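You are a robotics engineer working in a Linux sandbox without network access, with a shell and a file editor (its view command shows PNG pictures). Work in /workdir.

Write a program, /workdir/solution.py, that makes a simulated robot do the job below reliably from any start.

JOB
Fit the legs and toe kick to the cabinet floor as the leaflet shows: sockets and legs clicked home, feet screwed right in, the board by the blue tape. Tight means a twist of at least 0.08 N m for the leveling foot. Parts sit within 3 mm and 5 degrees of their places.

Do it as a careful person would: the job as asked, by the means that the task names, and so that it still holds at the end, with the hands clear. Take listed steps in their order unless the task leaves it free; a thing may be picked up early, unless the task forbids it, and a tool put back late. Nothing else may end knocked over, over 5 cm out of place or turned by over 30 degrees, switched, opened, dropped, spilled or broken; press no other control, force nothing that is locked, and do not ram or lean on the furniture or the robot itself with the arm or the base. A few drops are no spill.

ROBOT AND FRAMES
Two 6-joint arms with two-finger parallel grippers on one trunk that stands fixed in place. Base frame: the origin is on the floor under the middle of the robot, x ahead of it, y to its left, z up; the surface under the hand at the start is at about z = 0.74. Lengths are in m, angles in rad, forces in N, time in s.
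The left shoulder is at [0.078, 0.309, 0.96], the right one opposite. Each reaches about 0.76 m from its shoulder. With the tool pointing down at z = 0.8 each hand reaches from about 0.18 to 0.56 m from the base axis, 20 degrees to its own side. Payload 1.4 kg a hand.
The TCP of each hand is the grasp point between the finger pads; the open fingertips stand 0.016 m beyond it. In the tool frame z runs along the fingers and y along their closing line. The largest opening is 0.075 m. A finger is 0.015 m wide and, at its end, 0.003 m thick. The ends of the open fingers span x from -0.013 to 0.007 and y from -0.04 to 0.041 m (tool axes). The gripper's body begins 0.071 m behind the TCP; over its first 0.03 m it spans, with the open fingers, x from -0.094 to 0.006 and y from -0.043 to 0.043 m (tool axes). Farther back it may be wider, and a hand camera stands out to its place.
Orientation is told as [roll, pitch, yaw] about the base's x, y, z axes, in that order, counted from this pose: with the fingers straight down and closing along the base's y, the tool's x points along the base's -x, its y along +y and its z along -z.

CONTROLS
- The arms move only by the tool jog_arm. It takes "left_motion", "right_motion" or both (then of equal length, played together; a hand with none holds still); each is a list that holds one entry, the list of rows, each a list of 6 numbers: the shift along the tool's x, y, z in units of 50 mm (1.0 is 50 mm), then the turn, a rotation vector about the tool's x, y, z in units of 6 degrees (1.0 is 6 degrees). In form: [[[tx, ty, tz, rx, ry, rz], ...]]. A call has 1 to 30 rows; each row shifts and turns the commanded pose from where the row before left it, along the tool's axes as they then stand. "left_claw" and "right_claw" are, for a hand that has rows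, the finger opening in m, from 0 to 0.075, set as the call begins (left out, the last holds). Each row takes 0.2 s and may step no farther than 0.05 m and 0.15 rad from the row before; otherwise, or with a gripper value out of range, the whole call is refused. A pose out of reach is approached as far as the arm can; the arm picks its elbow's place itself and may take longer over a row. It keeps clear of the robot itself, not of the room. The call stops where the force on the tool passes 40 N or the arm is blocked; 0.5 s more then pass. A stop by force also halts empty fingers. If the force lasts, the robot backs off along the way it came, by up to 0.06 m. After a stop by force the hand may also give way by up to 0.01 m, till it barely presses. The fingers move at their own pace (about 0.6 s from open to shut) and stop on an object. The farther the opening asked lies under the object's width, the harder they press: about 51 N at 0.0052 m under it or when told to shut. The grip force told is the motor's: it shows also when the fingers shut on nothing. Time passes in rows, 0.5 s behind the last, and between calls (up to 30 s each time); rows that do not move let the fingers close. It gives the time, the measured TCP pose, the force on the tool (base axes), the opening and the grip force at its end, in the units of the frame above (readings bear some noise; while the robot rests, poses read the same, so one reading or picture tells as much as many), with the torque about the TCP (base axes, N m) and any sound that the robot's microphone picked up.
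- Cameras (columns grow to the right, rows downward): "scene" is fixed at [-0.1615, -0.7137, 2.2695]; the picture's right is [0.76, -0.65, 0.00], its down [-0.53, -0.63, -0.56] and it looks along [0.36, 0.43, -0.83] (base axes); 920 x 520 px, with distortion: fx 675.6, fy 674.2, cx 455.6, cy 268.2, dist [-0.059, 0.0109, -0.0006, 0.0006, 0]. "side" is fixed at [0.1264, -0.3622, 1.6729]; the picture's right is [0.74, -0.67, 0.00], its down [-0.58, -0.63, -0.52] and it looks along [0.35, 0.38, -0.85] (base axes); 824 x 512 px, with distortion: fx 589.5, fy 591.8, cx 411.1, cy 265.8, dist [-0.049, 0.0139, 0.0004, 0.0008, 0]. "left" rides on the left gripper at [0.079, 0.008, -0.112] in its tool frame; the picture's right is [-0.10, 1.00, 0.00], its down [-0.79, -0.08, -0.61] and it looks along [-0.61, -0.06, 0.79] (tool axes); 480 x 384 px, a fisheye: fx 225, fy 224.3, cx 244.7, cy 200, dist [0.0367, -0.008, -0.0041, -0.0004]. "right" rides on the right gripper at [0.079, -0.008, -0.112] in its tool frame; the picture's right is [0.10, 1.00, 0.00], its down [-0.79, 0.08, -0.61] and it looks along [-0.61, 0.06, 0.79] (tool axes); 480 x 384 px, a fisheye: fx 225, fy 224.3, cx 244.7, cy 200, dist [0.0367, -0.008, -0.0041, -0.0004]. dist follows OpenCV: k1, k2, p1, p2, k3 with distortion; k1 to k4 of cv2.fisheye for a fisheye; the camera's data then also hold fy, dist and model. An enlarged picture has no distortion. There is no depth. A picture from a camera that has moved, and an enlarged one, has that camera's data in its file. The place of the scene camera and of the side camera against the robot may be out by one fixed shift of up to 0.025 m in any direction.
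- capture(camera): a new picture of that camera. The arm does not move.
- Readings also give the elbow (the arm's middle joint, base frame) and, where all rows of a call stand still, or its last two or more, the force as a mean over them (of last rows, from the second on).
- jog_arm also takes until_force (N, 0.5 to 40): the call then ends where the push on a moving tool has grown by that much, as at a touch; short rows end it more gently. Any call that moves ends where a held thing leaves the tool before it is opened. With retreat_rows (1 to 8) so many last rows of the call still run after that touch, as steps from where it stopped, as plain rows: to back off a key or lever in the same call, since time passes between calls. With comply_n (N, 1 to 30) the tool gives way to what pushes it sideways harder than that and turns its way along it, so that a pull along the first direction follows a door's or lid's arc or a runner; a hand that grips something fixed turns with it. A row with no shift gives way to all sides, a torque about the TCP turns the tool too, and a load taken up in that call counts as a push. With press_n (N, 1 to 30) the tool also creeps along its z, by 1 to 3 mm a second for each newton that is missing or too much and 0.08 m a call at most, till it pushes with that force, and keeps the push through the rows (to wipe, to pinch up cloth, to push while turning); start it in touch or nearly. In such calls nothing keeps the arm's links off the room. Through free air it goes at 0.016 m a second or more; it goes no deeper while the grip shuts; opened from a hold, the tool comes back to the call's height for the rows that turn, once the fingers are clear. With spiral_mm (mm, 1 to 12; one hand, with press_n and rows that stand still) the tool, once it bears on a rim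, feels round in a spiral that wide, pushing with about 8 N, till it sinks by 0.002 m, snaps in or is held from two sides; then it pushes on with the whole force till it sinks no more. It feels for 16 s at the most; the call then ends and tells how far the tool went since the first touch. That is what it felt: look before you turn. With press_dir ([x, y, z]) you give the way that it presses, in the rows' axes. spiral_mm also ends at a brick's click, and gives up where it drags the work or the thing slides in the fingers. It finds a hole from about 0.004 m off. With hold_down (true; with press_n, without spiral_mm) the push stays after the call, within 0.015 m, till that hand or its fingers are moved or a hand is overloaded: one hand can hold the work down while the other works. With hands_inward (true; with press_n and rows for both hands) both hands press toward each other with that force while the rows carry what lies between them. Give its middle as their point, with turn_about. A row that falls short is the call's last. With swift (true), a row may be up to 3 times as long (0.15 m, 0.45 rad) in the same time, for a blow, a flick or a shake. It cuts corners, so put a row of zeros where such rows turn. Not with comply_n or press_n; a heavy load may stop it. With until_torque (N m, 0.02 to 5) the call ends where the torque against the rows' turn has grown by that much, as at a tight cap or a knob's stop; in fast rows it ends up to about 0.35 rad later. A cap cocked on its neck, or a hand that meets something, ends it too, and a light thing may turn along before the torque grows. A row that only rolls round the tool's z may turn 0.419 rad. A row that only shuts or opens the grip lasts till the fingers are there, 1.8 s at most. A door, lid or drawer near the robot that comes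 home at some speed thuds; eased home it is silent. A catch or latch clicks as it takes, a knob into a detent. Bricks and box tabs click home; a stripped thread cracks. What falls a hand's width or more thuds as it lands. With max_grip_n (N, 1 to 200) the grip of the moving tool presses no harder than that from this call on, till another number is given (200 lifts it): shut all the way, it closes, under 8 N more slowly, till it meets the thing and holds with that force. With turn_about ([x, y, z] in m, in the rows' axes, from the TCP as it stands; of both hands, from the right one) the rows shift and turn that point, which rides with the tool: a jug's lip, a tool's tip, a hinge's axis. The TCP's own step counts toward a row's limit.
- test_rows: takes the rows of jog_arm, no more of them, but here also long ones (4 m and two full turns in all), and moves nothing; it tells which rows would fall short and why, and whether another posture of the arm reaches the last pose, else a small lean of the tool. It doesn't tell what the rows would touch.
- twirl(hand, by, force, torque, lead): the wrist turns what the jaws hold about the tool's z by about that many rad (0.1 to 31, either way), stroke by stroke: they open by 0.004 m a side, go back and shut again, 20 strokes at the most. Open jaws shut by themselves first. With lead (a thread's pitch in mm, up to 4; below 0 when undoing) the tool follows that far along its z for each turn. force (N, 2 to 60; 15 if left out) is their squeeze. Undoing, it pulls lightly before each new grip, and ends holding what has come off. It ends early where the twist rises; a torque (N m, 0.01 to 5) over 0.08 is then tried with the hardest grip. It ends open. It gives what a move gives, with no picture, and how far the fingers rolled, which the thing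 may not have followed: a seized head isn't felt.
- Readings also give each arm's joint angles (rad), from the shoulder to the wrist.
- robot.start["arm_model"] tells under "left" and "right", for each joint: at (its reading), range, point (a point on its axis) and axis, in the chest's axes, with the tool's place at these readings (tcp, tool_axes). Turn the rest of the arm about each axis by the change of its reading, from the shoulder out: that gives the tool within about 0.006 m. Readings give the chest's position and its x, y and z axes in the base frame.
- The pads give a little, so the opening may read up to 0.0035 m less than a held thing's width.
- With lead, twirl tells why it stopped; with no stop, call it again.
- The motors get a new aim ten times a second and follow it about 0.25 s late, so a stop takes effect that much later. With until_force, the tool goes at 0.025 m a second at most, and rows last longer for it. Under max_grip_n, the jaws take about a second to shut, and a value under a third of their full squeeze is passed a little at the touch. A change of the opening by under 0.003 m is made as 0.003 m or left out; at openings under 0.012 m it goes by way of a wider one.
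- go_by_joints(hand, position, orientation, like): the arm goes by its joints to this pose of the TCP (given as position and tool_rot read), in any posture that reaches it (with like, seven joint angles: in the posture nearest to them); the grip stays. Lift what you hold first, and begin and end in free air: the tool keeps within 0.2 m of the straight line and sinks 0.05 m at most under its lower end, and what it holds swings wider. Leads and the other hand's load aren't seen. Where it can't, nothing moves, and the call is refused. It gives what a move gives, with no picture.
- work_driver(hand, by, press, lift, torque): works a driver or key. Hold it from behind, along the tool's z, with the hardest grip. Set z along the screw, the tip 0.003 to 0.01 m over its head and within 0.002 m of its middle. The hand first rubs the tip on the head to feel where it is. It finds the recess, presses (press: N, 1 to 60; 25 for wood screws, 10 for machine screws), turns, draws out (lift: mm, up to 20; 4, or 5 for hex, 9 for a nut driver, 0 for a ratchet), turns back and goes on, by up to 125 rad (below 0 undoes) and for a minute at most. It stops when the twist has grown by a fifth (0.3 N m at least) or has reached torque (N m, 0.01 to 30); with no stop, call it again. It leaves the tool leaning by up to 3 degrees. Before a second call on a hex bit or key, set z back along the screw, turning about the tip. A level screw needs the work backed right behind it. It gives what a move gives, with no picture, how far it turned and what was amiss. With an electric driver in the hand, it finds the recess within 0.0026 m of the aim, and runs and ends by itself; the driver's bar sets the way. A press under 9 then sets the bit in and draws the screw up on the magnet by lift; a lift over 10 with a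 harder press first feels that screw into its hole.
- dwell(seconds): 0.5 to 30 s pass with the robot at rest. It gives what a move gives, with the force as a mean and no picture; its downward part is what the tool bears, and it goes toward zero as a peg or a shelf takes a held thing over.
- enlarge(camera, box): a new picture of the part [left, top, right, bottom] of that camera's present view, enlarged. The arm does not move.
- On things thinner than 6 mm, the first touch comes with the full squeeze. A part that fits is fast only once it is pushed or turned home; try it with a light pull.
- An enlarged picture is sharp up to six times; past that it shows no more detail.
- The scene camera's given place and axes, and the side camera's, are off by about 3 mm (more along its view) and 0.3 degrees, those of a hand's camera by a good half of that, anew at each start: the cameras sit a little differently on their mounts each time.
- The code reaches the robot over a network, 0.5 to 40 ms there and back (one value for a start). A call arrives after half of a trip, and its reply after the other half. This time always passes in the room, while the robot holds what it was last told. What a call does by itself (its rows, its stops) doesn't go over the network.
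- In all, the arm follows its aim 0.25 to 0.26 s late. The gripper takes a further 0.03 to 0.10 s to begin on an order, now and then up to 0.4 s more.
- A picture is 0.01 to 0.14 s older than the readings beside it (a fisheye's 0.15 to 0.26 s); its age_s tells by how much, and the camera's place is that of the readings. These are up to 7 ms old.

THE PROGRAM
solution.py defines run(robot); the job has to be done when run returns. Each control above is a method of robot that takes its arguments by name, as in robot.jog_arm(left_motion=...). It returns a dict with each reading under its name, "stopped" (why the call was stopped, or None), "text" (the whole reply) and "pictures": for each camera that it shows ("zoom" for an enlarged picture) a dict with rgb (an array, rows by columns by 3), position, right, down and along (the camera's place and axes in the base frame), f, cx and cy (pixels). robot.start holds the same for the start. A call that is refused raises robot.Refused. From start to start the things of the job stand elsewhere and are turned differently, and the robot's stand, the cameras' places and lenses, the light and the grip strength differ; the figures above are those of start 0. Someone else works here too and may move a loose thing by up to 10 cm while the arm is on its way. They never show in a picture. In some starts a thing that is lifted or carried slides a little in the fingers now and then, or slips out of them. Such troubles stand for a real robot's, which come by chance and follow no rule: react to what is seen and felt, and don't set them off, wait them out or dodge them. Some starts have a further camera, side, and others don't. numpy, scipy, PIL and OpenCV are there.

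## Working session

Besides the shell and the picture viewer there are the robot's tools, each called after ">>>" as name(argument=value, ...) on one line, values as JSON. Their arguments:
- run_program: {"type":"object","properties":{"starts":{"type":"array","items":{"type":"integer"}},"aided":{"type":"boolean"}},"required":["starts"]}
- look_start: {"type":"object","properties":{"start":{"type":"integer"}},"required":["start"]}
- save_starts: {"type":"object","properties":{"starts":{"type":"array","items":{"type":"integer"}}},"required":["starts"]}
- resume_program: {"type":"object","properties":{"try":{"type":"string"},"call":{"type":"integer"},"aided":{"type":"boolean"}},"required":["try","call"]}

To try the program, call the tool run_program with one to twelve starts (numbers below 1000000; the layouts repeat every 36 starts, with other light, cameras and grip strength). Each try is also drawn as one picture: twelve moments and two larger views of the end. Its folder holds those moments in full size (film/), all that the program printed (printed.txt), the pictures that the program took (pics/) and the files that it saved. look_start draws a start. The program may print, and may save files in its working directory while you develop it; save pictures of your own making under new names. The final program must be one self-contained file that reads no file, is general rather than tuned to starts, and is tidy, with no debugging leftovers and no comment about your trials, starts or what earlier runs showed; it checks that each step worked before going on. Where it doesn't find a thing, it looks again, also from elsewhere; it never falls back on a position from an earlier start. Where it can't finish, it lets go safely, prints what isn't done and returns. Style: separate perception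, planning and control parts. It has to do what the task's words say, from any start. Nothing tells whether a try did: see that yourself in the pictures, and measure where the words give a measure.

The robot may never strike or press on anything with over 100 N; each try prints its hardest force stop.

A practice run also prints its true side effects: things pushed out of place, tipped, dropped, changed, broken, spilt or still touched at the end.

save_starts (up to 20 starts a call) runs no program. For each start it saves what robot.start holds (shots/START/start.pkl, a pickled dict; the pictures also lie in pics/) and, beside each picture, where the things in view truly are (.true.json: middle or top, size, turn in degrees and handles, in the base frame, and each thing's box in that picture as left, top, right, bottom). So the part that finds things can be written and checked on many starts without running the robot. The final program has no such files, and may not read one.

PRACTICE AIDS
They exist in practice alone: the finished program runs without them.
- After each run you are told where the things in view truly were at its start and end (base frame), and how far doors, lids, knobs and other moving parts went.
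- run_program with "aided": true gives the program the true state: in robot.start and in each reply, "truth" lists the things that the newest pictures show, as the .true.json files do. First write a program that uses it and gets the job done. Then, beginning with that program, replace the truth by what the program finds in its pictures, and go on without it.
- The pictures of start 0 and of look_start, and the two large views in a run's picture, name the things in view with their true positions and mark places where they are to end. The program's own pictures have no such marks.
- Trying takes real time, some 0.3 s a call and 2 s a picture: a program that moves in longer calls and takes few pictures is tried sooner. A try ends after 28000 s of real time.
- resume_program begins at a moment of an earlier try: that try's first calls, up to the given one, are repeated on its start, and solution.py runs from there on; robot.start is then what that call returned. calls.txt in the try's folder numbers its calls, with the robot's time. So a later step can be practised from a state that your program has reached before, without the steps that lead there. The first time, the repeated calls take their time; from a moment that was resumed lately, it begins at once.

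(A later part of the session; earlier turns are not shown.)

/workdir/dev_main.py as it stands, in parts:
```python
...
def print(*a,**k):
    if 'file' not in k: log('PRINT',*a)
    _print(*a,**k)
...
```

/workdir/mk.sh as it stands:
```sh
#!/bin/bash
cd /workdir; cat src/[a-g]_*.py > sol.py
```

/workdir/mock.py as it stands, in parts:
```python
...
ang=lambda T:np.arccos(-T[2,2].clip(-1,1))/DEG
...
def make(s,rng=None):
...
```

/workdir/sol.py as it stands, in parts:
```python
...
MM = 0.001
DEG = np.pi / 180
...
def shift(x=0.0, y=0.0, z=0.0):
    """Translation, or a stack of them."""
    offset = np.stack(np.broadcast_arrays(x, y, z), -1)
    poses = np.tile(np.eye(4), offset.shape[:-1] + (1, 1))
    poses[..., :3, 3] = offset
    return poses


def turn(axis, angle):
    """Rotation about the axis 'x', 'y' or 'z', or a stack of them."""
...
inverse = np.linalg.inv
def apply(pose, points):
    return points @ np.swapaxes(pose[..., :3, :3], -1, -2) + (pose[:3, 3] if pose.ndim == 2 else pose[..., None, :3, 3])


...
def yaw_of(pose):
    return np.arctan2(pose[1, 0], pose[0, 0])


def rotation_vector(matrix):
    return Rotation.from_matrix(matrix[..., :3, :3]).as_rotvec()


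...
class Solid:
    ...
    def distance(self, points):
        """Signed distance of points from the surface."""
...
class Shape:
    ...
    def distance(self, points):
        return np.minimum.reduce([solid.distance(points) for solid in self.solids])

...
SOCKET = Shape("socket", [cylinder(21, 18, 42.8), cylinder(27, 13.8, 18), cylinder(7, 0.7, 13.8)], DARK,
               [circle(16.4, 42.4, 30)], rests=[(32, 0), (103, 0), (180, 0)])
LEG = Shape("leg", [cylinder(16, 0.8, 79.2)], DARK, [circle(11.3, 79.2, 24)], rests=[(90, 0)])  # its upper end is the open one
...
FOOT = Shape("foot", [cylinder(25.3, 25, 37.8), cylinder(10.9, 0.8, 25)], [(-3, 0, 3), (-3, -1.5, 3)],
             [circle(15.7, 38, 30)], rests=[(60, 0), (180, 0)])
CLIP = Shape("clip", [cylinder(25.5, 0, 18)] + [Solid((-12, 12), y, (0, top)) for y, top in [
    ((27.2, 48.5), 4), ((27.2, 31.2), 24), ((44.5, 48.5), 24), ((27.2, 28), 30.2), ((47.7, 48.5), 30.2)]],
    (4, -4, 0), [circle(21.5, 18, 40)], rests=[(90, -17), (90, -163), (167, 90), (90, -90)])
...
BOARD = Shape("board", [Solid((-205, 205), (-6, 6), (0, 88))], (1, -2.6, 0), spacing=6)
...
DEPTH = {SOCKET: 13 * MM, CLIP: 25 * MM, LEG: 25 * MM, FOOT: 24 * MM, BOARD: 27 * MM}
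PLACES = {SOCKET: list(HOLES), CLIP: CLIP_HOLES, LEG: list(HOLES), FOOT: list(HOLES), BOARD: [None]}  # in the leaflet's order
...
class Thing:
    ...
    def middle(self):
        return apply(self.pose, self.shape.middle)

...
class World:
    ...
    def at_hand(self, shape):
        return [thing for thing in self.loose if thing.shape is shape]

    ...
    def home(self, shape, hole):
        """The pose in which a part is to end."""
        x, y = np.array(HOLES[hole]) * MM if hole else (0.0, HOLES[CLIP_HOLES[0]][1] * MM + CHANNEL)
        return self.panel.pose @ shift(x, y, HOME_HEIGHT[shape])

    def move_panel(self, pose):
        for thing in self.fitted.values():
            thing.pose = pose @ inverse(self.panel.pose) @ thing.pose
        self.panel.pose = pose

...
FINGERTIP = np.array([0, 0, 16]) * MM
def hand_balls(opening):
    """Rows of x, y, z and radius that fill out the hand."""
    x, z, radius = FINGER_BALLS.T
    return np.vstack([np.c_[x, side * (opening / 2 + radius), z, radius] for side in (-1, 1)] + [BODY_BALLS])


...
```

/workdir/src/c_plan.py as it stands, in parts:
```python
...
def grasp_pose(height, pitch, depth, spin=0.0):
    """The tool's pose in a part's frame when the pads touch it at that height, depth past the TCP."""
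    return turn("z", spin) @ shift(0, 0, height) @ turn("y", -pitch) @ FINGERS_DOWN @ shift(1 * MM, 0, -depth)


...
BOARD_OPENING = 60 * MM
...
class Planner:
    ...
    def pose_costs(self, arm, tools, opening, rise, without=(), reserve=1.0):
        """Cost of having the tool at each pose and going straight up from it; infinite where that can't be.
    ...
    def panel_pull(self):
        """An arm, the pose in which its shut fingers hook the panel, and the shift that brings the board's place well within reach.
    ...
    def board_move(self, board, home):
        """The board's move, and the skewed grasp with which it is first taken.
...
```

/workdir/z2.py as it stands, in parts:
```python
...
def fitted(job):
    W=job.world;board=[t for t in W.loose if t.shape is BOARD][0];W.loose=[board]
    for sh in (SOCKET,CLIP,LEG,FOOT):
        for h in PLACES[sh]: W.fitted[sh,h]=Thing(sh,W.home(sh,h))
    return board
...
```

View /workdir/runs/032_start10/film.png

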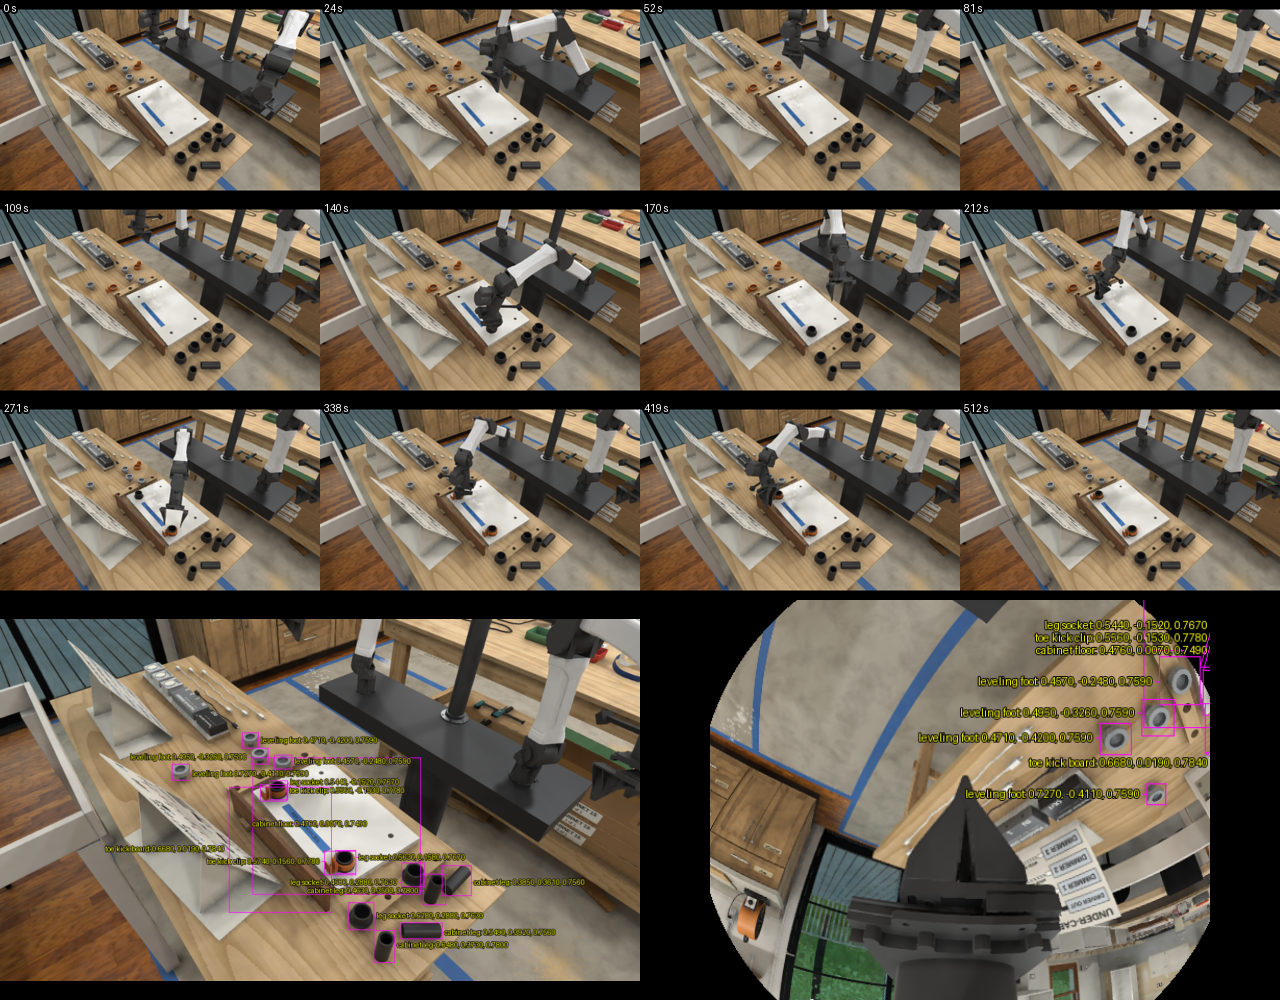

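```bash
cd /workdir; cat lib_truth.py | head -40; sed -n 1,135p src/c_plan.py
```

```text
import json,pickle
def truth(s):
    th={}
    for c in ['scene','side','left','right']:
        try: t=json.load(open(f'shots/{s}/pics/000_{c}.true.json'))['things']
        except Exception: continue
        for x in t: th[(x['name'],tuple(x['centre']))]=x
    return [th[k] for k in sorted(th)]
def start(s): return pickle.load(open(f'shots/{s}/start.pkl','rb'))


# ======================================================================================
# Planning
# ======================================================================================

SLACK = 0.08  # joint travel kept in reserve
HOVER = 30 * MM  # height from which a part is approached
CAMERA = np.array([79, 0, -112]) * MM  # about where the hand's camera sits in the tool frame


def grasp_pose(height, pitch, depth, spin=0.0):
    """The tool's pose in a part's frame when the pads touch it at that height, depth past the TCP."""
    return turn("z", spin) @ shift(0, 0, height) @ turn("y", -pitch) @ FINGERS_DOWN @ shift(1 * MM, 0, -depth)


class Grasps:
    """The ways to hold a shape. poses[hold, spin] is the tool's pose in the shape's frame.

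    A hold fixes the band that is gripped and the pitch of the fingers against the shape's axis. A band is given by
    its height, its width, the depth of the pads' touch (all in millimetres) and an extra cost. A round shape may be
    taken and set down at any spin about its axis; for another, the spin is part of the hold.
    """

    def __init__(self, shape, bands, pitches):
        holds = list(itertools.product(bands, pitches))
        poses = np.array([grasp_pose(height * MM, pitch * DEG, depth * MM, SPINS) for (height, _, depth, _), pitch in holds])
        widths, costs = np.array([(width * MM, extra) for (_, width, _, extra), _ in holds]).T
        if not shape.round:
            poses, costs, widths = poses.reshape(-1, 1, 4, 4), costs.repeat(len(SPINS)), widths.repeat(len(SPINS))
        free = []
        for pose, width in zip(poses[:, 0], widths):
            balls = hand_balls(width + 6 * MM)
            free.append((shape.distance(apply(pose, balls[:, :3])) - balls[:, 3]).min() > 1.5 * MM)
        self.poses, self.costs, self.widths = poses[free], costs[free], widths[free]
        self.blind = unit(place_of(self.poses[:, 0] @ shift(*CAMERA)) - shape.middle)[:, 2] > np.cos(15 * DEG)  # it hides its own place


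SPINS = np.arange(0, 360, 15) * DEG
PITCHES = [-50, -40, -30, -20, -10, 0, 10, 20, 28, 36, 44, 50, 55, 59, 64]
SIDEWAYS = [-135, -120, -105, -90, -75, -60, 70, 80, 90, 105, 120, 130, 140, 150]
GRASPS = {
    SOCKET: Grasps(SOCKET, [(33, 42, 6, 0), (36, 42, 9, 0.3), (16, 54, 10, 5)], PITCHES + SIDEWAYS + [180]),
    FOOT: Grasps(FOOT, [(31.5, 50.5, 5, 0), (33, 50.5, 11, 1.5), (12, 22, 10, 5)], PITCHES + SIDEWAYS + [180]),
    LEG: Grasps(LEG, [(64, 32, 4, -0.6), (52, 32, 4, -0.8), (66, 32, 7, 0.2), (54, 32, 7, 0.1), (36, 32, 7, 0.3), (15, 32, 7, 0.6),
                      (60, 32, 12, 3), (28, 32, 12, 3)], PITCHES + SIDEWAYS),
    CLIP: Grasps(CLIP, [(11.5, 51, 7, -1.2), (14, 51, 7, 0), (9, 51, 7, 1), (15, 51, 11, 2.5)], PITCHES + SIDEWAYS + [-145, 160]),
}
STAGES = [(x, y) for x in (-100, -50, 0, 50, 100) for y in (-85, -20, 45)] + [(-165, 0), (165, 0)]
WIDE_STAGES = [(-60, -45), (60, -45), (-60, 35), (60, 35)]
BORES = {CLIP: (21.5 * MM, 18 * MM), SOCKET: (16.4 * MM, 43 * MM), FOOT: (15.7 * MM, 38 * MM), LEG: (11.5 * MM, 80 * MM)}
BOARD_OPENING = 60 * MM
HANDLING = 4.0  # cost of setting a part down and taking it again


def squared(thing):
    """The pose of a thing; a round one that is not upright is spun so that its y axis is level."""
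    axis = thing.pose[:3, 2]
    if not thing.shape.round or abs(axis[2]) > 0.97:
        return thing.pose
    return shift(*place_of(thing.pose)) @ turn("z", np.arctan2(axis[1], axis[0])) @ turn("y", np.arccos(axis[2]))


def spun_like(pose, model):
    """The pose, spun about its z axis to come as near as it can to the model's orientation."""
    result = moved(model, np.r_[0, 0, 0, turn_between(model[:3, 2], pose[:3, 2])])
    result[:3, 3] = place_of(pose)
    return result


@dataclass
class Load:
    """A thing in the hand, with its pose in the tool frame."""
    thing: Thing
    seat: np.ndarray
    width: float


@dataclass
class Move:
    """One hand takes a thing by a grasp and brings it to the goal: its home, or else a stage on the way."""
    cost: float
    arm: object
    thing: Thing
    grasp: np.ndarray
    width: float
    goal: np.ndarray
    final: bool


def opening_for(width, tight=False):
    return min(WIDEST, width + (10 if tight else 20) * MM)


PARKED = np.array([-1.0, -0.15, 1.8, 1.25, np.pi / 2, 0.0])


def link_balls(linkage, joints):
    """Centres and radii of balls along the forearm and the wrist."""
    places = linkage.joint_places(joints)
    shares = np.array([(1, 0, 0), (0.75, 0.25, 0), (0.5, 0.5, 0), (0.25, 0.75, 0), (0, 1, 0), (0, 0, 1)])
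    return shares @ places, np.full(len(shares), 42 * MM)


class Planner:
    def __init__(self, world, arms):
        self.world, self.arms = world, arms
        self.random = np.random.default_rng(1)

    def clearance(self, arm, joints, opening, without=(), load=None, limit=40 * MM, alone=False):
        """For each row of joints, the least gap between the arm, with its load, and everything else.

        If it is to work alone, the other arm is thought to be parked.
        """
        tools = arm.linkage.true_pose(joints)
        balls = hand_balls(opening)
        balls[len(FINGER_BALLS) * 2:, 3] += 4 * MM
        if load:
            edges = load.thing.shape.edges[:, :3]
            balls = np.vstack([balls, np.pad(apply(load.seat, edges[::1 + len(edges) // 150]), ((0, 0), (0, 1)))])
        links, link_radii = link_balls(arm.linkage, joints)
        points = np.concatenate([apply(tools, balls[:, :3]), links], 1)
        radii = np.broadcast_to(np.r_[balls[:, 3], link_radii], points.shape[:2])
        heights = points[..., 2] - radii
        gaps = np.clip(heights - self.world.ground, np.minimum(heights - TABLE_Z, 3 * MM), limit)
        low, high = points.min((0, 1)), points.max((0, 1))
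        for thing in self.world.things(without):
            corners = apply(thing.pose, thing.shape.corners)
            start, end = corners.min(0) - limit - 45 * MM, corners.max(0) + limit + 45 * MM
            if (start < high).all() and (end > low).all():
                near = ((points > start) & (points < end)).all(-1)
                gap = thing.shape.distance(apply(inverse(thing.pose), points[near])) - radii[near]
                gaps[near] = np.minimum(gaps[near], gap)
        gaps = gaps.min(1)
        hand = slice(2 * len(FINGER_BALLS) - 1, -len(link_radii))
```

```bash
cd /workdir; cat mock.py | cut -c1-220; grep -h "take_board" runs/02[6-9]*/log.txt runs/03[0-2]*/log.txt | awk '{print $4,$5,$6,$7,$8,$9,$10,$11,$12}' | head -50
```

```text
# kinematic mock: python mock.py "[layouts]" [verbose]
import sys,os,types,pickle,time
os.environ['OMP_NUM_THREADS']='1'
from lib_truth import truth
src=open('/workdir/sol.py').read()
M=types.ModuleType('m');sys.modules['m']=M;exec(compile(src,'sol.py','exec'),M.__dict__)
from m import *
np.set_printoptions(precision=3,suppress=True,linewidth=200)
SH={'leg socket':SOCKET,'cabinet leg':LEG,'leveling foot':FOOT,'toe kick clip':CLIP,'toe kick board':BOARD}
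START=pickle.load(open('/workdir/shots/0/start.pkl','rb'))
class Fake:
    Refused=KeyError
    def __init__(s):
        s.start=START;s.t=0;s.n=0;s.pics=0;s.arms={}
    def capture(s,camera): return {'pictures':START['pictures']}
    def jog_arm(s,**k):
        h='left' if 'left_motion' in k else 'right';a=s.arms[h];T=a.aim.copy();rows=k[h+'_motion'][0];assert len(rows)<=30
        for r in rows:
            assert np.linalg.norm(r[:3])<=1.0001 and np.linalg.norm(r[3:])*6*DEG<=.15
            S=shift(*np.array(r[:3])*.05);S[:3,:3]=Rotation.from_rotvec(np.array(r[3:])*6*DEG).as_matrix();T=T@S
        q=np.clip(a.linkage.backward(T),Linkage.LOW,Linkage.HIGH);T=a.linkage.forward(q);s.t+=.2*len(rows)+.5;s.n+=1
        return {h+'_position':T[:3,3],h+'_tool_rot':Rotation.from_matrix((T@FINGERS_DOWN)[:3,:3]).as_euler('xyz'),h+'_force':[0,0,0],h+'_wrist_torque':[0,0,0],h+'_width':k.get(h+'_claw',a.width),'stopped':None}
def view(s,point=None,radius=0):
    s.robot.pics+=1;v=types.SimpleNamespace(linkage=s.linkage,pose=s.linkage.camera_pose(s.joints,s.mount));v.eye=place_of(v.pose);return v
Arm.view=view
def press(s,*a,**k): s.arm.clicks+=1
Plunge.press=press
_grip=Arm.grip
def grip(s,*a): _grip(s,*a);s.width=.04
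Arm.grip=grip;Arm.holds=lambda s,w:s.width==.04
M.locate=lambda v,sh,g,c,o=():Sighting(g.copy(),doubt(.2,.1),1,1,1)
M.refine=lambda v,sh,p,g,c,o=():Sighting(g.copy(),doubt(.2,.1),1,1,1)
def ct(s,w,h): return wrap(2*DEG-max(0,s.world.turned[h]-1085*DEG))
Scout.clip_turn=ct
_h=Scout.height_of_fitted
def hf(s,arm,shape,hole,*a,**k):
    if shape is FOOT: s.world.fitted[shape,hole].pose=s.world.home(shape,hole)@shift(0,0,max(0,.009*(1-s.world.turned[hole]/(6*np.pi))))
    return _h(s,arm,shape,hole,*a,**k)
Scout.height_of_fitted=hf
Crank.added_twist=property(lambda s:.2*(s.height==0 and len(s.twists)>28 or s.push==0 and s.height==0))
LOST=[]
_lose=World.lose
def lose(s,t): t.shape is BOARD or LOST.append(t);_lose(s,t)
Scout.find_board=lambda s:s.world.at_hand(BOARD)[0]
World.lose=lose
def fm(s,*a,**k):
    s.world.loose+=LOST;LOST.clear();s.world.last_seen=None
Scout.find_missing=fm;Scout.look_into=lambda *a:None
LINE=[]
def note(cls,name,f):
    g=getattr(cls,name)
    def h(s,*a,**k):
        LINE.append(f(s,*a));return g(s,*a,**k)
    setattr(cls,name,h)
ang=lambda T:np.arccos(-T[2,2].clip(-1,1))/DEG
note(Fitter,'take',lambda s,m:m.thing.shape.name[0].upper()+m.arm.side[0]+('%.0f'%ang(m.grasp) if m.final else '%.0f'%ang(m.thing.pose@m.grasp)+('_' if m.goal[2,2]<.5 else '^')))
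note(Fitter,'rake',lambda s,t,a,tool,d:'RAKE-%s%s%.0f/%.0f'%(t.shape.name,a.side[0],ang(tool),np.linalg.norm(d)/MM))
note(Fitter,'take_board',lambda s,m,g,f:'B%s x%.0f p%.0f sk%.0f ln%.0f'%(m.arm.side[0],m.grasp[0,3]/MM,ang(m.grasp),np.linalg.norm(rotation_vector(g@inverse(m.grasp)))/DEG,np.arccos(m.goal[2,2].clip(-1,1))/DEG))
note(Fitter,'pull_panel',lambda s,a,tool,d:'Pull%s%.0f/%.0f'%(a.side[0],ang(tool),np.linalg.norm(d)/MM))
Scout.check_panel=lambda s:None
_st=Planner.stroke
def st(s,f):
    a,g,sw=r=_st(s,f);LINE.append('(%s%.0f/%.0f)'%(a.side[0],ang(g),sw/DEG));return r
Planner.stroke=st
M.print=lambda *a:LINE.append('<<'+' '.join(map(str,a))+'>>')
def make(s,rng=None):
    r=Fake();job=Job(r);r.arms={a.side:a for a in job.arms};W=job.world;W.ground=TABLE_Z;T=truth(s)
    f=[t for t in T if t['name']=='cabinet floor'][0];W.panel=Thing(PANEL,shift(*f['centre'][:2],PANEL_Z)@turn('z',f['yaw']*DEG))
    for t in T:
        if t['name'] in SH:
            sh=SH[t['name']];tilt=min(sh.rests,key=lambda a:abs(lean_of(a)-t['tilt']*DEG));tilt=sh.rests[np.random.randint(1,4) if t['centre'][0]>.5 else 3] if sh is CLIP and os.environ.get('FLIP') else tilt;W.loose.appe
            if sh is BOARD: W.fixtures.append(Thing(LEAFLET,W.loose[-1].pose@shift({5:-.08,34:-.08,0:.047,7:.09}.get(s,0),.06,0)@LEAFLET_LEAN))
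    rack=find_rack(W.panel,W.at_hand(SOCKET))
    if rack is not None: W.fixtures+=[Thing(RACK,rack),Thing(RACK,rack@shift(RACK_SPAN,0,0))]
    if rng is not None:
        for a in job.arms: L=a.linkage;L.errors=rng.normal(size=17)*Linkage.ERROR_SIZE*.9;L.errors[8:11]=0;L.errors[8:11]=place_of(L.forward(L.USUAL)-L.true_pose(L.USUAL))
    return job
if __name__=='__main__':
  for s in eval(sys.argv[1]):
    t0=time.time();LINE.clear();job=make(s,np.random.default_rng(s+int(sys.argv[3])) if len(sys.argv)>3 else None);job.TRIES=3
    job.persist(job.make_room);job.work();job.persist(job.withdraw)
    L=LINE if len(sys.argv)>2 and sys.argv[2]=='1' else [x for x in LINE if x[0] in'<BP' or 'RAKE' in x]
    print(s,'fit',len(job.world.fitted),'n%d t%.0f'%(job.arms[0].robot.n,job.arms[0].robot.t),*L,'%.0fs'%(time.time()-t0),flush=True)
left board@[675.1 138.0 784.9]/0 c6.7 lean20 al20 final 
left board@[676.1 138.5 784.2]/1 c6.9 lean20 al20 final 
left board@[675.9 139.7 784.7]/0 c7.0 lean20 al20 final 
left board@[561.9 70.1 782.9]/0 c1.2 lean10 al10 final 
left board@[581.1 172.5 784.1]/1 c1.0 lean10 al10 final 
left board@[500.6 224.4 783.6]/0 c0.4 lean0 al0 final 18
left board@[500.6 222.9 783.6]/0 c0.6 lean0 al0 final 30
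left board@[500.6 222.8 783.7]/0 c0.4 lean0 al0 final 42
left board@[500.1 222.5 783.8]/0 c0.7 lean0 al0 final 54
left board@[500.6 222.9 783.5]/0 c0.5 lean0 al0 final 66
left board@[500.6 222.9 783.4]/0 c0.5 lean10 al10 final 78
left board@[500.3 222.4 783.6]/0 c0.6 lean0 al0 final 90
left board@[500.4 223.0 783.7]/0 c0.6 lean0 al0 final 102
left board@[570.2 218.1 783.9]/0 c1.1 lean10 al10 final 18
right board@[670.7 19.0 783.8]/0 c17.1 lean50 al50 final 18
right board@[671.0 12.7 783.9]/0 c16.5 lean50 al50 final 30
left board@[569.6 281.5 783.8]/0 c1.1 lean0 al0 final 18
left board@[570.3 69.5 783.9]/0 c2.0 lean20 al20 final 18
left board@[482.4 65.6 811.0]/0 c0.6 lean10 al10 final 42
left board@[497.8 59.8 784.0]/0 c0.9 lean10 al10 final 54
left board@[569.1 221.6 783.9]/0 c0.9 lean0 al0 final 18
left board@[568.8 67.3 783.9]/0 c2.0 lean20 al20 final 18
left board@[487.1 63.5 811.0]/0 c0.8 lean10 al10 final 30
left board@[487.7 63.8 811.0]/0 c0.5 lean10 al10 final 42
left board@[487.2 63.6 811.0]/0 c0.7 lean10 al10 final 54
left board@[354.5 598.9 783.8]/0 c0.5 lean0 al0 final 18
left board@[277.0 658.5 784.0]/0 c3.0 lean0 al0 final 30
left board@[337.0 600.0 784.0]/0 c3.4 lean0 al0 final 42
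left board@[337.4 600.8 784.0]/0 c3.2 lean0 al0 final 54
left board@[571.8 70.3 783.9]/0 c2.3 lean20 al20 final 18
left board@[496.5 89.8 783.8]/0 c0.9 lean10 al10 final 30
left board@[508.9 79.9 783.9]/0 c1.1 lean20 al20 final 42
left board@[518.0 218.1 783.8]/0 c0.7 lean10 al10 final 18
left board@[458.4 197.6 810.9]/0 c0.4 lean0 al0 final 30
left board@[464.0 201.7 802.1]/0 c0.3 lean0 al0 final 42
left board@[463.5 201.9 802.1]/0 c0.5 lean10 al10 final 54
left board@[521.3 168.6 783.8]/0 c0.4 lean0 al0 final 18
left board@[469.3 186.5 783.9]/0 c0.5 lean10 al10 final 30
left board@[484.4 181.5 784.0]/0 c0.6 lean10 al10 final 42
left board@[495.0 179.2 783.9]/0 c0.5 lean10 al10 final 54
left board@[622.3 170.8 783.9]/0 c5.4 lean20 al20 final 18
left board@[545.7 154.7 802.1]/0 c2.7 lean20 al20 final 30
```

```bash
cd /workdir; ./mk.sh; cat > x31.py <<'EOF'
from mock import *
for s in range(36):
    out=[]
    for seed in (None,1,2,3):
        job=make(s,None if seed is None else np.random.default_rng(seed+10*s));W=job.world
        pull=job.planner.panel_pull()
        if pull: W.move_panel(shift(*pull[2])@W.panel.pose)
        b=W.at_hand(BOARD)[0];W.loose=[b]
        for sh in (SOCKET,CLIP,LEG,FOOT):
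            for h in PLACES[sh]: W.fitted[sh,h]=Thing(sh,W.home(sh,h))
        try:
            m,g=job.planner.board_move(b,W.home(BOARD,None))
            out.append('%s x%4.0f p%2.0f sk%2.0f ln%1.0f c%4.1f%s'%(m.arm.side[0],m.grasp[0,3]/MM,ang(m.grasp),np.linalg.norm(rotation_vector(g@inverse(m.grasp)))/DEG,np.arccos(m.goal[2,2].clip(-1,1))/DEG,m.cost,'P' if pull else ' '))
        except Setback: out.append('NONE')
    print(s,(b.middle[:2]/MM).round(),'%.0f'%(yaw_of(b.pose)/DEG),' | '.join(out),flush=True)
EOF
time python x31.py; sed -n 135,200p src/c_plan.py
```

```text
0 [667. 138.] -90 l x  -2 p20 sk27 ln1 c 7.3P | l x  -2 p20 sk30 ln4 c13.2P | r x  98 p50 sk33 ln0 c17.8P | l x -32 p20 sk30 ln4 c13.6P
1 [568. 220.] -90 l x   1 p 0 sk 6 ln0 c 0.9  | l x   1 p 0 sk 6 ln0 c 0.9  | l x   1 p 0 sk 3 ln0 c 0.8  | l x   1 p 0 sk 6 ln0 c 0.9 
2 [568.  70.] -90 l x   0 p10 sk 9 ln0 c 2.1  | l x  -2 p20 sk 9 ln0 c 1.5  | l x  -3 p30 sk12 ln0 c 2.7  | l x  -4 p30 sk18 ln0 c 3.8 
3 [568.  70.] -90 l x  -3 p20 sk12 ln0 c 2.3  | l x   0 p10 sk12 ln0 c 2.4  | l x  -2 p20 sk 9 ln0 c 1.7  | l x   0 p10 sk 9 ln0 c 2.1 
4 [568. 170.] -90 l x  -2 p10 sk 9 ln0 c 1.0  | l x   1 p10 sk 3 ln0 c 0.9  | l x  -1 p10 sk 6 ln0 c 0.8  | l x   1 p10 sk 6 ln0 c 1.2 
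5 [668. 120.] -90 l x  -2 p20 sk27 ln1 c 7.4P | l x  -2 p20 sk24 ln0 c 5.3P | l x  -2 p20 sk27 ln1 c 7.7P | l x  -2 p20 sk27 ln2 c 8.0P
6 [518. 170.] -90 l x  -1 p10 sk 0 ln0 c 0.5  | l x  -1 p10 sk 3 ln0 c 0.6  | l x  -1 p10 sk 3 ln0 c 0.7  | l x  -1 p 0 sk 3 ln0 c 0.6 
7 [506. 563.] -39 l x  -1 p10 sk 6 ln0 c 1.1  | l x  -2 p10 sk 9 ln0 c 1.2  | l x  -2 p10 sk 9 ln0 c 1.0  | l x  -2 p10 sk 9 ln0 c 0.9 
8 [618. 170.] -90 l x   0 p10 sk15 ln1 c 3.0  | l x   0 p10 sk12 ln0 c 2.2  | l x  -0 p10 sk18 ln1 c 4.4  | l x   0 p10 sk15 ln1 c 2.8 
9 [568.  70.] -90 l x   0 p10 sk 9 ln0 c 1.9  | l x   0 p10 sk12 ln0 c 2.4  | l x -31 p20 sk15 ln0 c 3.6  | l x  -2 p20 sk 9 ln0 c 1.7 
10 [668.  20.] -90 r x  37 p40 sk30 ln1 c10.4P | l x -32 p20 sk27 ln2 c 9.8P | r x  37 p40 sk30 ln0 c 9.6P | r x  62 p20 sk33 ln1 c13.3P
11 [567. 281.] -90 l x   1 p10 sk 6 ln0 c 1.0  | l x   1 p 0 sk 6 ln0 c 0.8  | l x   1 p 0 sk 6 ln0 c 0.6  | l x   1 p 0 sk12 ln0 c 1.4 
12 [618. 170.] -90 l x   0 p10 sk15 ln1 c 3.0  | l x  -2 p20 sk21 ln2 c 6.0  | l x   0 p10 sk12 ln0 c 2.1  | l x   0 p10 sk15 ln0 c 2.7 
13 [568.  70.] -90 l x   0 p10 sk 9 ln0 c 2.1  | l x  -0 p20 sk 9 ln0 c 1.9  | l x  -3 p30 sk12 ln0 c 2.6  | l x  -0 p10 sk18 ln0 c 3.3 
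14 [568. 220.] -90 l x   1 p 0 sk 6 ln0 c 0.9  | l x   1 p 0 sk 6 ln0 c 0.9  | l x   1 p 0 sk 6 ln0 c 0.9  | l x   1 p 0 sk 3 ln0 c 0.7 
15 [668. 170.] -90 l x  -2 p20 sk27 ln2 c 8.3P | l x  -2 p20 sk24 ln1 c 6.1P | l x  -2 p20 sk30 ln4 c13.0P | l x  -0 p10 sk24 ln1 c 5.8P
16 [568.  70.] -90 l x  -3 p20 sk12 ln0 c 2.2  | l x  -2 p30 sk 6 ln0 c 2.0  | l x  -3 p20 sk15 ln0 c 2.5  | l x   1 p10 sk 3 ln0 c 1.5 
17 [352. 593.] -45 l x  -1 p 0 sk 0 ln0 c 0.5  | l x   1 p 0 sk 0 ln0 c 0.4  | l x  -1 p10 sk 0 ln0 c 0.5  | l x  -1 p10 sk 0 ln0 c 0.6 
18 [668. 120.] -90 l x  -2 p20 sk27 ln2 c 8.2P | r x  98 p50 sk30 ln2 c20.6P | l x  -2 p20 sk24 ln1 c 6.1P | l x -32 p20 sk24 ln0 c 5.9P
19 [646.  95.] -90 l x  -2 p20 sk21 ln0 c 5.2  | l x -32 p20 sk21 ln0 c 5.8  | l x -36 p40 sk27 ln2 c10.6  | l x  -2 p20 sk21 ln0 c 4.1 
20 [618. 170.] -90 l x   0 p10 sk15 ln1 c 3.1  | l x  -2 p20 sk21 ln5 c11.8  | l x  -1 p20 sk15 ln1 c 3.6  | l x   0 p10 sk12 ln0 c 1.7 
21 [668.  70.] -90 l x -32 p20 sk27 ln1 c 8.3P | l x  -2 p20 sk27 ln1 c 7.5P | l x  -2 p20 sk27 ln1 c 7.3P | l x -32 p20 sk24 ln1 c 7.2P
22 [618.  70.] -90 l x -31 p20 sk15 ln0 c 3.9  | l x  -1 p20 sk18 ln0 c 4.8  | l x  -2 p20 sk21 ln1 c 5.5  | l x -31 p20 sk18 ln0 c 4.9 
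23 [693. 147.] -90 l x  -2 p20 sk33 ln1 c 9.1P | l x  -1 p10 sk30 ln1 c 6.7P | l x  -2 p20 sk30 ln1 c 8.5P | l x  -1 p10 sk30 ln0 c 6.3P
24 [618.  70.] -90 l x -31 p20 sk15 ln1 c 4.6  | l x -31 p20 sk12 ln0 c 3.7  | l x -31 p20 sk18 ln2 c 7.2  | l x -32 p20 sk21 ln3 c 8.5 
25 [518. 220.] -90 l x  -1 p 0 sk 0 ln0 c 0.6  | l x  -1 p10 sk 3 ln0 c 0.7  | l x  -1 p 0 sk 0 ln0 c 0.6  | l x  -1 p 0 sk 0 ln0 c 0.5 
26 [518.  70.] -90 l x  -1 p10 sk 6 ln0 c 0.8  | l x  -1 p10 sk 6 ln0 c 0.7  | l x  -2 p10 sk 9 ln0 c 1.1  | l x  -1 p10 sk 3 ln0 c 0.5 
27 [695.  10.] -90 l x -63 p20 sk36 ln2 c14.9P | r x  67 p40 sk33 ln3 c17.1P | l x -32 p20 sk33 ln1 c11.6P | l x -37 p40 sk36 ln3 c15.2P
28 [668. 120.] -90 l x  -2 p20 sk27 ln1 c 7.6P | l x  -2 p20 sk24 ln0 c 5.3P | r x  97 p50 sk27 ln1 c17.5P | l x  -2 p20 sk27 ln1 c 7.5P
29 [613. 147.] -89 l x   0 p10 sk15 ln0 c 2.5  | l x   0 p10 sk15 ln0 c 2.8  | l x   0 p10 sk12 ln0 c 2.2  | l x   0 p10 sk12 ln0 c 2.0 
30 [568. 170.] -90 l x  -2 p10 sk 9 ln0 c 1.0  | l x   0 p10 sk12 ln0 c 2.3  | l x   1 p10 sk 6 ln0 c 1.2  | l x   1 p10 sk 6 ln0 c 1.1 
31 [568.  70.] -90 l x   0 p10 sk 9 ln0 c 2.0  | l x  -2 p20 sk 9 ln0 c 1.5  | l x  -3 p20 sk12 ln0 c 1.7  | l x  -3 p30 sk 9 ln0 c 2.0 
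32 [568. 220.] -90 l x   1 p 0 sk 6 ln0 c 0.9  | l x   0 p10 sk12 ln0 c 1.8  | l x  -1 p10 sk 6 ln0 c 0.8  | l x  -1 p10 sk 3 ln0 c 0.7 
33 [568. 120.] -90 l x  -2 p20 sk 9 ln0 c 1.6  | l x   1 p10 sk 3 ln0 c 1.3  | l x  -2 p20 sk 9 ln0 c 1.6  | l x  -2 p10 sk 9 ln0 c 1.1 
34 [568. 270.] -90 l x   1 p10 sk 6 ln0 c 1.0  | l x   1 p10 sk 6 ln0 c 1.1  | l x  -1 p10 sk 3 ln0 c 0.7  | l x   1 p10 sk 3 ln0 c 0.9 
35 [618.  70.] -90 l x -31 p20 sk15 ln0 c 4.0  | l x -31 p20 sk15 ln0 c 3.7  | l x -31 p20 sk18 ln0 c 4.8  | l x  -4 p30 sk15 ln0 c 3.2 
        hand = slice(2 * len(FINGER_BALLS) - 1, -len(link_radii))
        for other in self.arms:
            joints_now = joints if other is arm else (PARKED if alone and not other.load else other.joints)[None]
            elbow, base = other.linkage.joint_places(joints_now)[:, :1], other.linkage.base
            bodies = base - [0, 0, 0.05] + np.linspace(0, 1, 5)[:, None] * (elbow - base + [0, 0, 0.05])
            if other is not arm:
                other_hand = apply(other.linkage.true_pose(joints_now), np.vstack([BODY_BALLS[[1, 10, 12, 14, 19], :3], np.zeros(3)]))
                bodies = np.concatenate([bodies, link_balls(other.linkage, joints_now)[0], other_hand], 1)
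            mine = hand if other is arm else slice(hand.start, None)
            distances = np.linalg.norm(points[:, mine, None] - bodies[:, None], axis=-1) - radii[:, mine, None]
            distances[..., :2] -= 22 * MM  # the shoulder is stouter than the links
            gaps = np.minimum(gaps, distances.min((1, 2)) - 50 * MM)
        return gaps

    def pose_costs(self, arm, tools, opening, rise, without=(), reserve=1.0):
        """Cost of having the tool at each pose and going straight up from it; infinite where that can't be.

        A plan keeps the whole reserve of joint travel and room; a move that is under way may use some of it up.
        """
        joints = arm.linkage.read_joints(np.stack([tools, shift(0, 0, rise / 2) @ tools, shift(0, 0, rise) @ tools]))
        room = arm.linkage.slack(joints).min(0)
        costs, able = np.full(room.shape, np.inf), (room > reserve * SLACK) & (tools[..., 2, 2] < -0.3)
        if able.any():
            joints = joints[:, able]
            gaps = self.clearance(arm, joints.reshape(-1, 6), opening, without, limit=12 * MM, alone=True).reshape(3, -1).min(0)
            bend = joints[..., 2].min(0) - Linkage.BEND
            lean = np.arccos(-tools[able][:, 2, 2].clip(-1, 1))
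            awkward = (6 * np.maximum(0.35 - room[able], 0) ** 2 + 8 * np.maximum(0.8 - bend, 0) ** 2 + 80 * np.maximum(0.45 - bend, 0) ** 2
                       + 0.1 * joints[0, :, 5] ** 2 + 0.5 * (joints[0, :, 4] - np.pi / 2) ** 2 + (lean / (40 * DEG)) ** 2)
            costs[able] = np.where(gaps > (3 * reserve - 1.5) * MM, awkward + ((12 * MM - gaps) / (6 * MM)) ** 2, np.inf)
        return costs

    def roomy_costs(self, arm, tools, width, rise, without=(), reserve=1.0):
        """Costs of tool poses round a thing of that width, and the opening that goes with each."""
        openings = np.array([opening_for(width), opening_for(width, tight=True)])
        costs = np.array([self.pose_costs(arm, tools, opening, rise, without, reserve) for opening in openings])
        costs[1] += 1.5
        return costs.min(0), openings[costs.argmin(0)]

    @staticmethod
    def press_costs(arm, tools, home):
        """Cost of pressing a part home with the tool at each pose: the soft wrist needs travel in hand for that."""
        joints = arm.linkage.read_joints(tools)
        gives = Linkage.MOTOR_GIVE * arm.linkage.torques(joints, -28 * UP, place_of(inverse(tools) @ home))
        return 60 * np.maximum((np.abs(gives) - arm.linkage.room(joints, gives))[..., 3:].max(-1) + 0.01, 0)

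    def grasp_costs(self, arm, thing, pose, rise, tight=False):
        """Cost of each hold and spin on the thing, were it at the pose."""
        grasps = GRASPS[thing.shape]
        costs = np.full(grasps.poses.shape[:2], np.inf)
        for width in np.unique(grasps.widths):
            rows = grasps.widths == width
            tools = pose @ grasps.poses[rows]
            costs[rows] = (self.roomy_costs(arm, tools, width, rise, [thing])[0] if tight else
                           self.pose_costs(arm, tools, opening_for(width), rise, [thing]))
        middle = apply(pose, thing.shape.middle)
        sights = place_of(pose @ grasps.poses @ shift(*CAMERA)).reshape(-1, 3) - middle
        return costs + 15 * (ROBOT_BEAM.entry(middle, sights, -15 * MM) < 1).reshape(costs.shape)

    def stages(self, thing, lying=False):
        """Free poses on the panel in which a part can be set down."""
        shape, poses = thing.shape, []
        if shape is BOARD:
            return [level(self.world.panel.pose, PANEL_Z)]
        rests = [rest for rest in shape.rests if 1 < lean_of(rest) < 3] if lying else shape.rests[:1]
        yaws = np.arange(0, 360, 30 if lying else 360 if shape.round else 45) * DEG
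real	2m38.830s
user	2m35.048s
sys	0m0.868s
```

```bash
cd /workdir; cat > x32.py <<'EOF'
from mock import *
def table(s,seed):
    job=make(s,None if seed is None else np.random.default_rng(seed+10*s));W=job.world;P=job.planner
    pull=P.panel_pull()
    if pull: W.move_panel(shift(*pull[2])@W.panel.pose)
    board=W.at_hand(BOARD)[0];W.loose=[board];home=W.home(BOARD,None)
    for sh in (SOCKET,CLIP,LEG,FOOT):
        for h in PLACES[sh]: W.fitted[sh,h]=Thing(sh,W.home(sh,h))
    print('layout',s,seed,'pull',pull and (pull[2]/MM).round(),'home',(home[:2,3]/MM).round(),[(a.linkage.errors[8:11]/MM).round() for a in job.arms],[(a.linkage.errors[3:6]/DEG).round() for a in job.arms])
    balls=hand_balls(BOARD_OPENING)
    skews, leans = np.arange(-48, 49, 3) * DEG, np.arange(-8, 8.1, 1) * DEG
    depths = np.interp(np.abs(skews), [0, 20 * DEG], [30 * MM, 23 * MM])
    pivots = shift(0, 0, 88 * MM - depths / 2)
    inward = shift(0, 0, (depths * np.cos(skews) - 12 * MM * np.abs(np.sin(skews))) / 2 - FINGERTIP[2])
    for arm in job.arms:
      for spin in (0,np.pi):
        for pitch in np.arange(0,61,10)*DEG:
            row=[]
            for along in np.arange(-120,121,30)*MM:
                hand = shift(along, 0, 0) @ grasp_pose(0, pitch, 0, spin)
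                grasps, pinches = pivots @ hand @ inward, pivots @ turn("x", skews) @ hand @ inward
                takes = P.pose_costs(arm, board.pose @ pinches, BOARD_OPENING, 30 * MM, [board]) + (skews / (14 * DEG)) ** 2
                takes[(BOARD.distance(apply(pinches, balls[:, :3])) - balls[:, 3]).min(1) < 4 * MM] = np.inf
                puts=P.pose_costs(arm, home @ turn("x", leans) @ grasps[takes.argmin()], 30 * MM, DEPTH[BOARD] + 8 * MM, [board]) + (leans / (2 * DEG)) ** 2
                row.append(('%2.0f'%abs(skews[takes.argmin()]/DEG) if np.isfinite(takes.min()) else '--')+'/'+('%1.0f'%abs(leans[puts.argmin()]/DEG) if np.isfinite(puts.min()) else '-'))
            if set(row)!={'--/-'} and any(r[-1]!='-' or r[0]!='-' for r in row[2:7]): print('  ',arm.side[0],'%.0f'%(spin/DEG),'p%2.0f'%(pitch/DEG),*row)
for s,seed in [(0,2),(18,1),(27,None),(10,3)]: table(s,seed)
EOF
python x32.py; grep -n "def panel_pull" -A32 src/c_plan.py
```

```text
layout 0 2 pull [-19.   1.  -0.] home [559. 112.] [array([-41.,   1.,   1.]), array([ 5.,  5., -4.])] [array([-9.,  5.,  4.]), array([3., 1., 1.])]
   l 0 p 0 42/- 42/- 45/- 48/- --/- --/- --/- --/- --/-
   l 0 p10 39/- 42/- 42/- 45/- 45/- 48/- --/- --/- --/-
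   l 0 p20 39/- 39/- 39/- 42/- 42/- 45/- 48/- --/- --/-
   l 0 p30 39/- 39/- 39/- 42/- 42/- 45/- 45/- 48/- --/-
   l 0 p40 42/- 42/- 42/- 42/- 42/- 42/- 45/- 48/- --/-
   l 180 p 0 39/- 39/- 42/- 42/- 45/- 45/- 48/- --/- --/-
   l 180 p10 39/- 42/- 42/- 42/- 45/- 48/- --/- --/- --/-
   l 180 p20 42/- 42/- 45/- 48/- 48/- --/- --/- --/- --/-
   l 180 p30 45/- 45/- 48/- --/- --/- --/- --/- --/- --/-
   r 180 p30 --/- --/- --/- --/- --/- 48/- 45/- 39/7 36/-
   r 180 p40 --/- --/- --/- --/- --/- 45/8 39/5 36/3 33/-
   r 180 p50 --/- --/- --/- --/- --/- --/2 --/1 33/0 30/-
   r 180 p60 --/- --/- --/6 --/- --/- --/0 --/0 30/1 27/-
layout 18 1 pull [-38.  -1.  -0.] home [571. 106.] [array([-34.,  11.,  -3.]), array([ 9.,  0., -6.])] [array([-8., -0.,  3.]), array([ 2., -1., -3.])]
   l 0 p 0 42/- 42/- 45/- 48/- --/- --/- --/- --/- --/-
   l 0 p10 39/- 39/- 42/- 45/- 48/- --/- --/- --/- --/-
   l 0 p20 36/- 39/- 39/- 42/- 42/- 45/- 48/- --/- --/-
   l 0 p30 39/- 39/- 39/- 39/- 42/- 42/- 45/- --/- --/-
   l 0 p40 39/- 39/- 39/- 39/- 42/- 42/- 45/- 48/- --/-
   l 180 p 0 39/- 39/- 39/- 42/- 42/- 45/- 48/- --/- --/-
   l 180 p10 39/- 39/- 42/- 42/- 45/- 48/- --/- --/- --/-
   l 180 p20 39/- 42/- 45/- 48/- --/- --/- --/- --/- --/-
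   r 180 p20 --/- --/- --/- --/- --/- --/- 48/- 42/- 39/-
   r 180 p30 --/- --/- --/- --/- --/- 48/- 42/- 36/- 33/-
   r 180 p40 --/- --/- --/- --/- 48/- 42/- 39/8 33/6 30/-
   r 180 p50 --/- --/- --/- --/- --/- --/- --/4 30/2 27/-
   r 180 p60 --/- --/- --/- --/- --/- --/1 --/1 30/0 27/-
layout 27 None pull [-38.  -1.  -0.] home [571.  22.] [array([0., 0., 0.]), array([0., 0., 0.])] [array([0., 0., 0.]), array([0., 0., 0.])]
   l 0 p 0 42/8 45/- 48/- --/- --/- --/- --/- --/- --/-
   l 0 p10 36/- 39/8 42/- 45/- 48/- --/- --/- --/- --/-
   l 0 p20 33/- 36/5 39/7 42/- 45/- 48/- --/- --/- --/-
   l 0 p30 33/- 33/3 36/4 39/6 42/7 45/- 48/- --/- --/-
   l 0 p40 30/- 33/1 33/2 36/3 39/4 42/6 45/8 48/- --/-
   l 0 p50 33/- 33/0 --/1 --/0 --/- --/- --/3 --/5 --/8
   l 0 p60 33/- 33/0 --/0 --/1 --/- --/- --/0 --/1 --/3
   l 180 p 0 33/- 36/5 39/7 42/- 45/- 48/- --/- --/- --/-
   l 180 p10 36/- 39/8 42/- 45/- 48/- --/- --/- --/- --/-
   l 180 p20 39/- 42/- 48/- --/- --/- --/- --/- --/- --/-
   r 0 p 0 --/- --/- --/- --/- 48/- 42/- 39/- 36/8 36/-
   r 0 p10 --/- --/- --/- --/- --/- 48/- 45/- 42/- 39/-
   r 180 p 0 --/- --/- --/- --/- --/- --/- 48/- 48/- 42/-
   r 180 p10 --/- --/- --/- --/- --/- 48/- 45/- 42/- 39/-
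   r 180 p20 --/- --/- --/- --/- 48/- 45/- 39/- 36/8 36/-
   r 180 p30 --/- --/- --/- 48/- 42/- 39/8 36/7 36/6 33/-
   r 180 p40 --/- --/- 48/- 45/- 39/7 36/5 36/4 33/3 33/-
   r 180 p50 --/- --/- --/7 --/- --/- --/2 --/2 33/1 33/-
   r 180 p60 --/7 --/5 --/3 --/- --/- --/0 --/0 33/0 33/-
layout 10 3 pull [-38.   3.  -0.] home [557.   5.] [array([-21.,  -2.,  -4.]), array([-11.,  -7.,   9.])] [array([-4.,  3., -5.]), array([-4., -1.,  1.])]
   l 0 p 0 42/- 45/- 48/- --/- --/- --/- --/- --/- --/-
   l 0 p10 36/- 39/- 42/- 45/- --/- --/- --/- --/- --/-
   l 0 p20 33/- 36/- 39/- 42/- 45/- 48/- --/- --/- --/-
   l 0 p30 33/- 33/- 36/- 39/- 42/- 45/- 48/- --/- --/-
   l 0 p40 33/- 33/8 33/- 36/- 39/- 42/- 45/- --/- --/-
   l 0 p50 33/- 33/7 --/7 --/- --/- --/- --/- --/- --/-
   l 0 p60 36/- 36/- --/6 --/- --/- --/- --/6 --/8 --/-
   l 180 p 0 33/- 36/- 39/- 42/- 45/- --/- --/- --/- --/-
   l 180 p10 36/- 39/- 42/- --/- --/- --/- --/- --/- --/-
   r 0 p 0 --/- --/- --/- --/- 45/- 42/- 39/- 36/- 33/-
   r 0 p10 --/- --/- --/- --/- --/- 48/- 42/- 39/- 36/-
   r 180 p10 --/- --/- --/- --/- --/- 48/- 45/- 39/- 36/-
   r 180 p20 --/- --/- --/- --/- 48/- 42/- 39/8 36/6 33/-
   r 180 p30 --/- --/- --/- 48/- 42/- 39/6 36/4 33/2 30/-
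   r 180 p40 --/- --/- 48/- 42/7 39/4 36/2 33/1 30/1 30/2
   r 180 p50 --/- --/8 --/5 --/- --/- --/0 --/0 30/0 30/-
   r 180 p60 --/6 --/2 --/1 --/- --/- --/1 --/0 30/1 30/-
311:    def panel_pull(self):
312-        """An arm, the pose in which its shut fingers hook the panel, and the shift that brings the board's place well within reach.
313-
314-        None where the panel is near enough as it lies, or has no room to move.
315-        """
316-        panel = self.world.panel
317-        across = panel.pose[:3, 1]
318-        far = min((place_of(self.world.home(BOARD, None)) - arm.linkage.base for arm in self.arms), key=np.linalg.norm) @ across
319-        others = np.vstack([apply(thing.pose, thing.shape.edges[:, :3]) for thing in self.world.things([panel])])
320-        lengths = [length for length in np.arange(min(far - 0.505, 38 * MM), 8 * MM, -5 * MM)
321-                   if PANEL.distance(apply(inverse(shift(*-length * across) @ panel.pose), others)).min() > 8 * MM]
322-        best = (np.inf,)
323-        for arm in self.arms if lengths else ():
324-            bearing = np.arctan2(*(apply(panel.pose, np.array([0, 0.135, 0])) - arm.linkage.base)[1::-1])
325-            choices = np.array(list(itertools.product((-12, 0, 12), (145, 149, 153, 157), range(10, 56, 5), range(-90, 91, 30))))
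326-            along, behind, pitch, roll = (choices * [MM, MM, DEG, DEG]).T
327-            tips = place_of(panel.pose @ shift(along, behind, -12 * MM))
328-            tools = shift(*tips.T) @ turn("z", bearing) @ turn("y", -pitch) @ FINGERS_DOWN @ shift(*-FINGERTIP) @ turn("z", roll)
329-            costs = self.pose_costs(arm, tools, 0.0, 25 * MM) + 100 * (behind - 0.145) + (pitch / (25 * DEG)) ** 2 + 40 * np.abs(along)
330-            if costs.min() < best[0]:
331-                best = costs.min(), arm, tools[costs.argmin()], -lengths[0] * across
332-        return best[1:] or None
333-
334-    def board_move(self, board, home):
335-        """The board's move, and the skewed grasp with which it is first taken.
336-
337-        Far out, the fingers can't stand parallel to the board: it is pinched askew, between the tip of one finger
338-        and the pad of the other, and swings into line as it rises.
339-        """
340-        best, balls = (np.inf,), hand_balls(BOARD_OPENING)
341-        skews, leans = np.arange(-39, 40, 3) * DEG, np.arange(-8, 8.1, 1) * DEG
342-        depths = np.interp(np.abs(skews), [0, 20 * DEG], [30 * MM, 23 * MM])  # of the lower fingertip under the board's top
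343-        pivots = shift(0, 0, 88 * MM - depths / 2)
```

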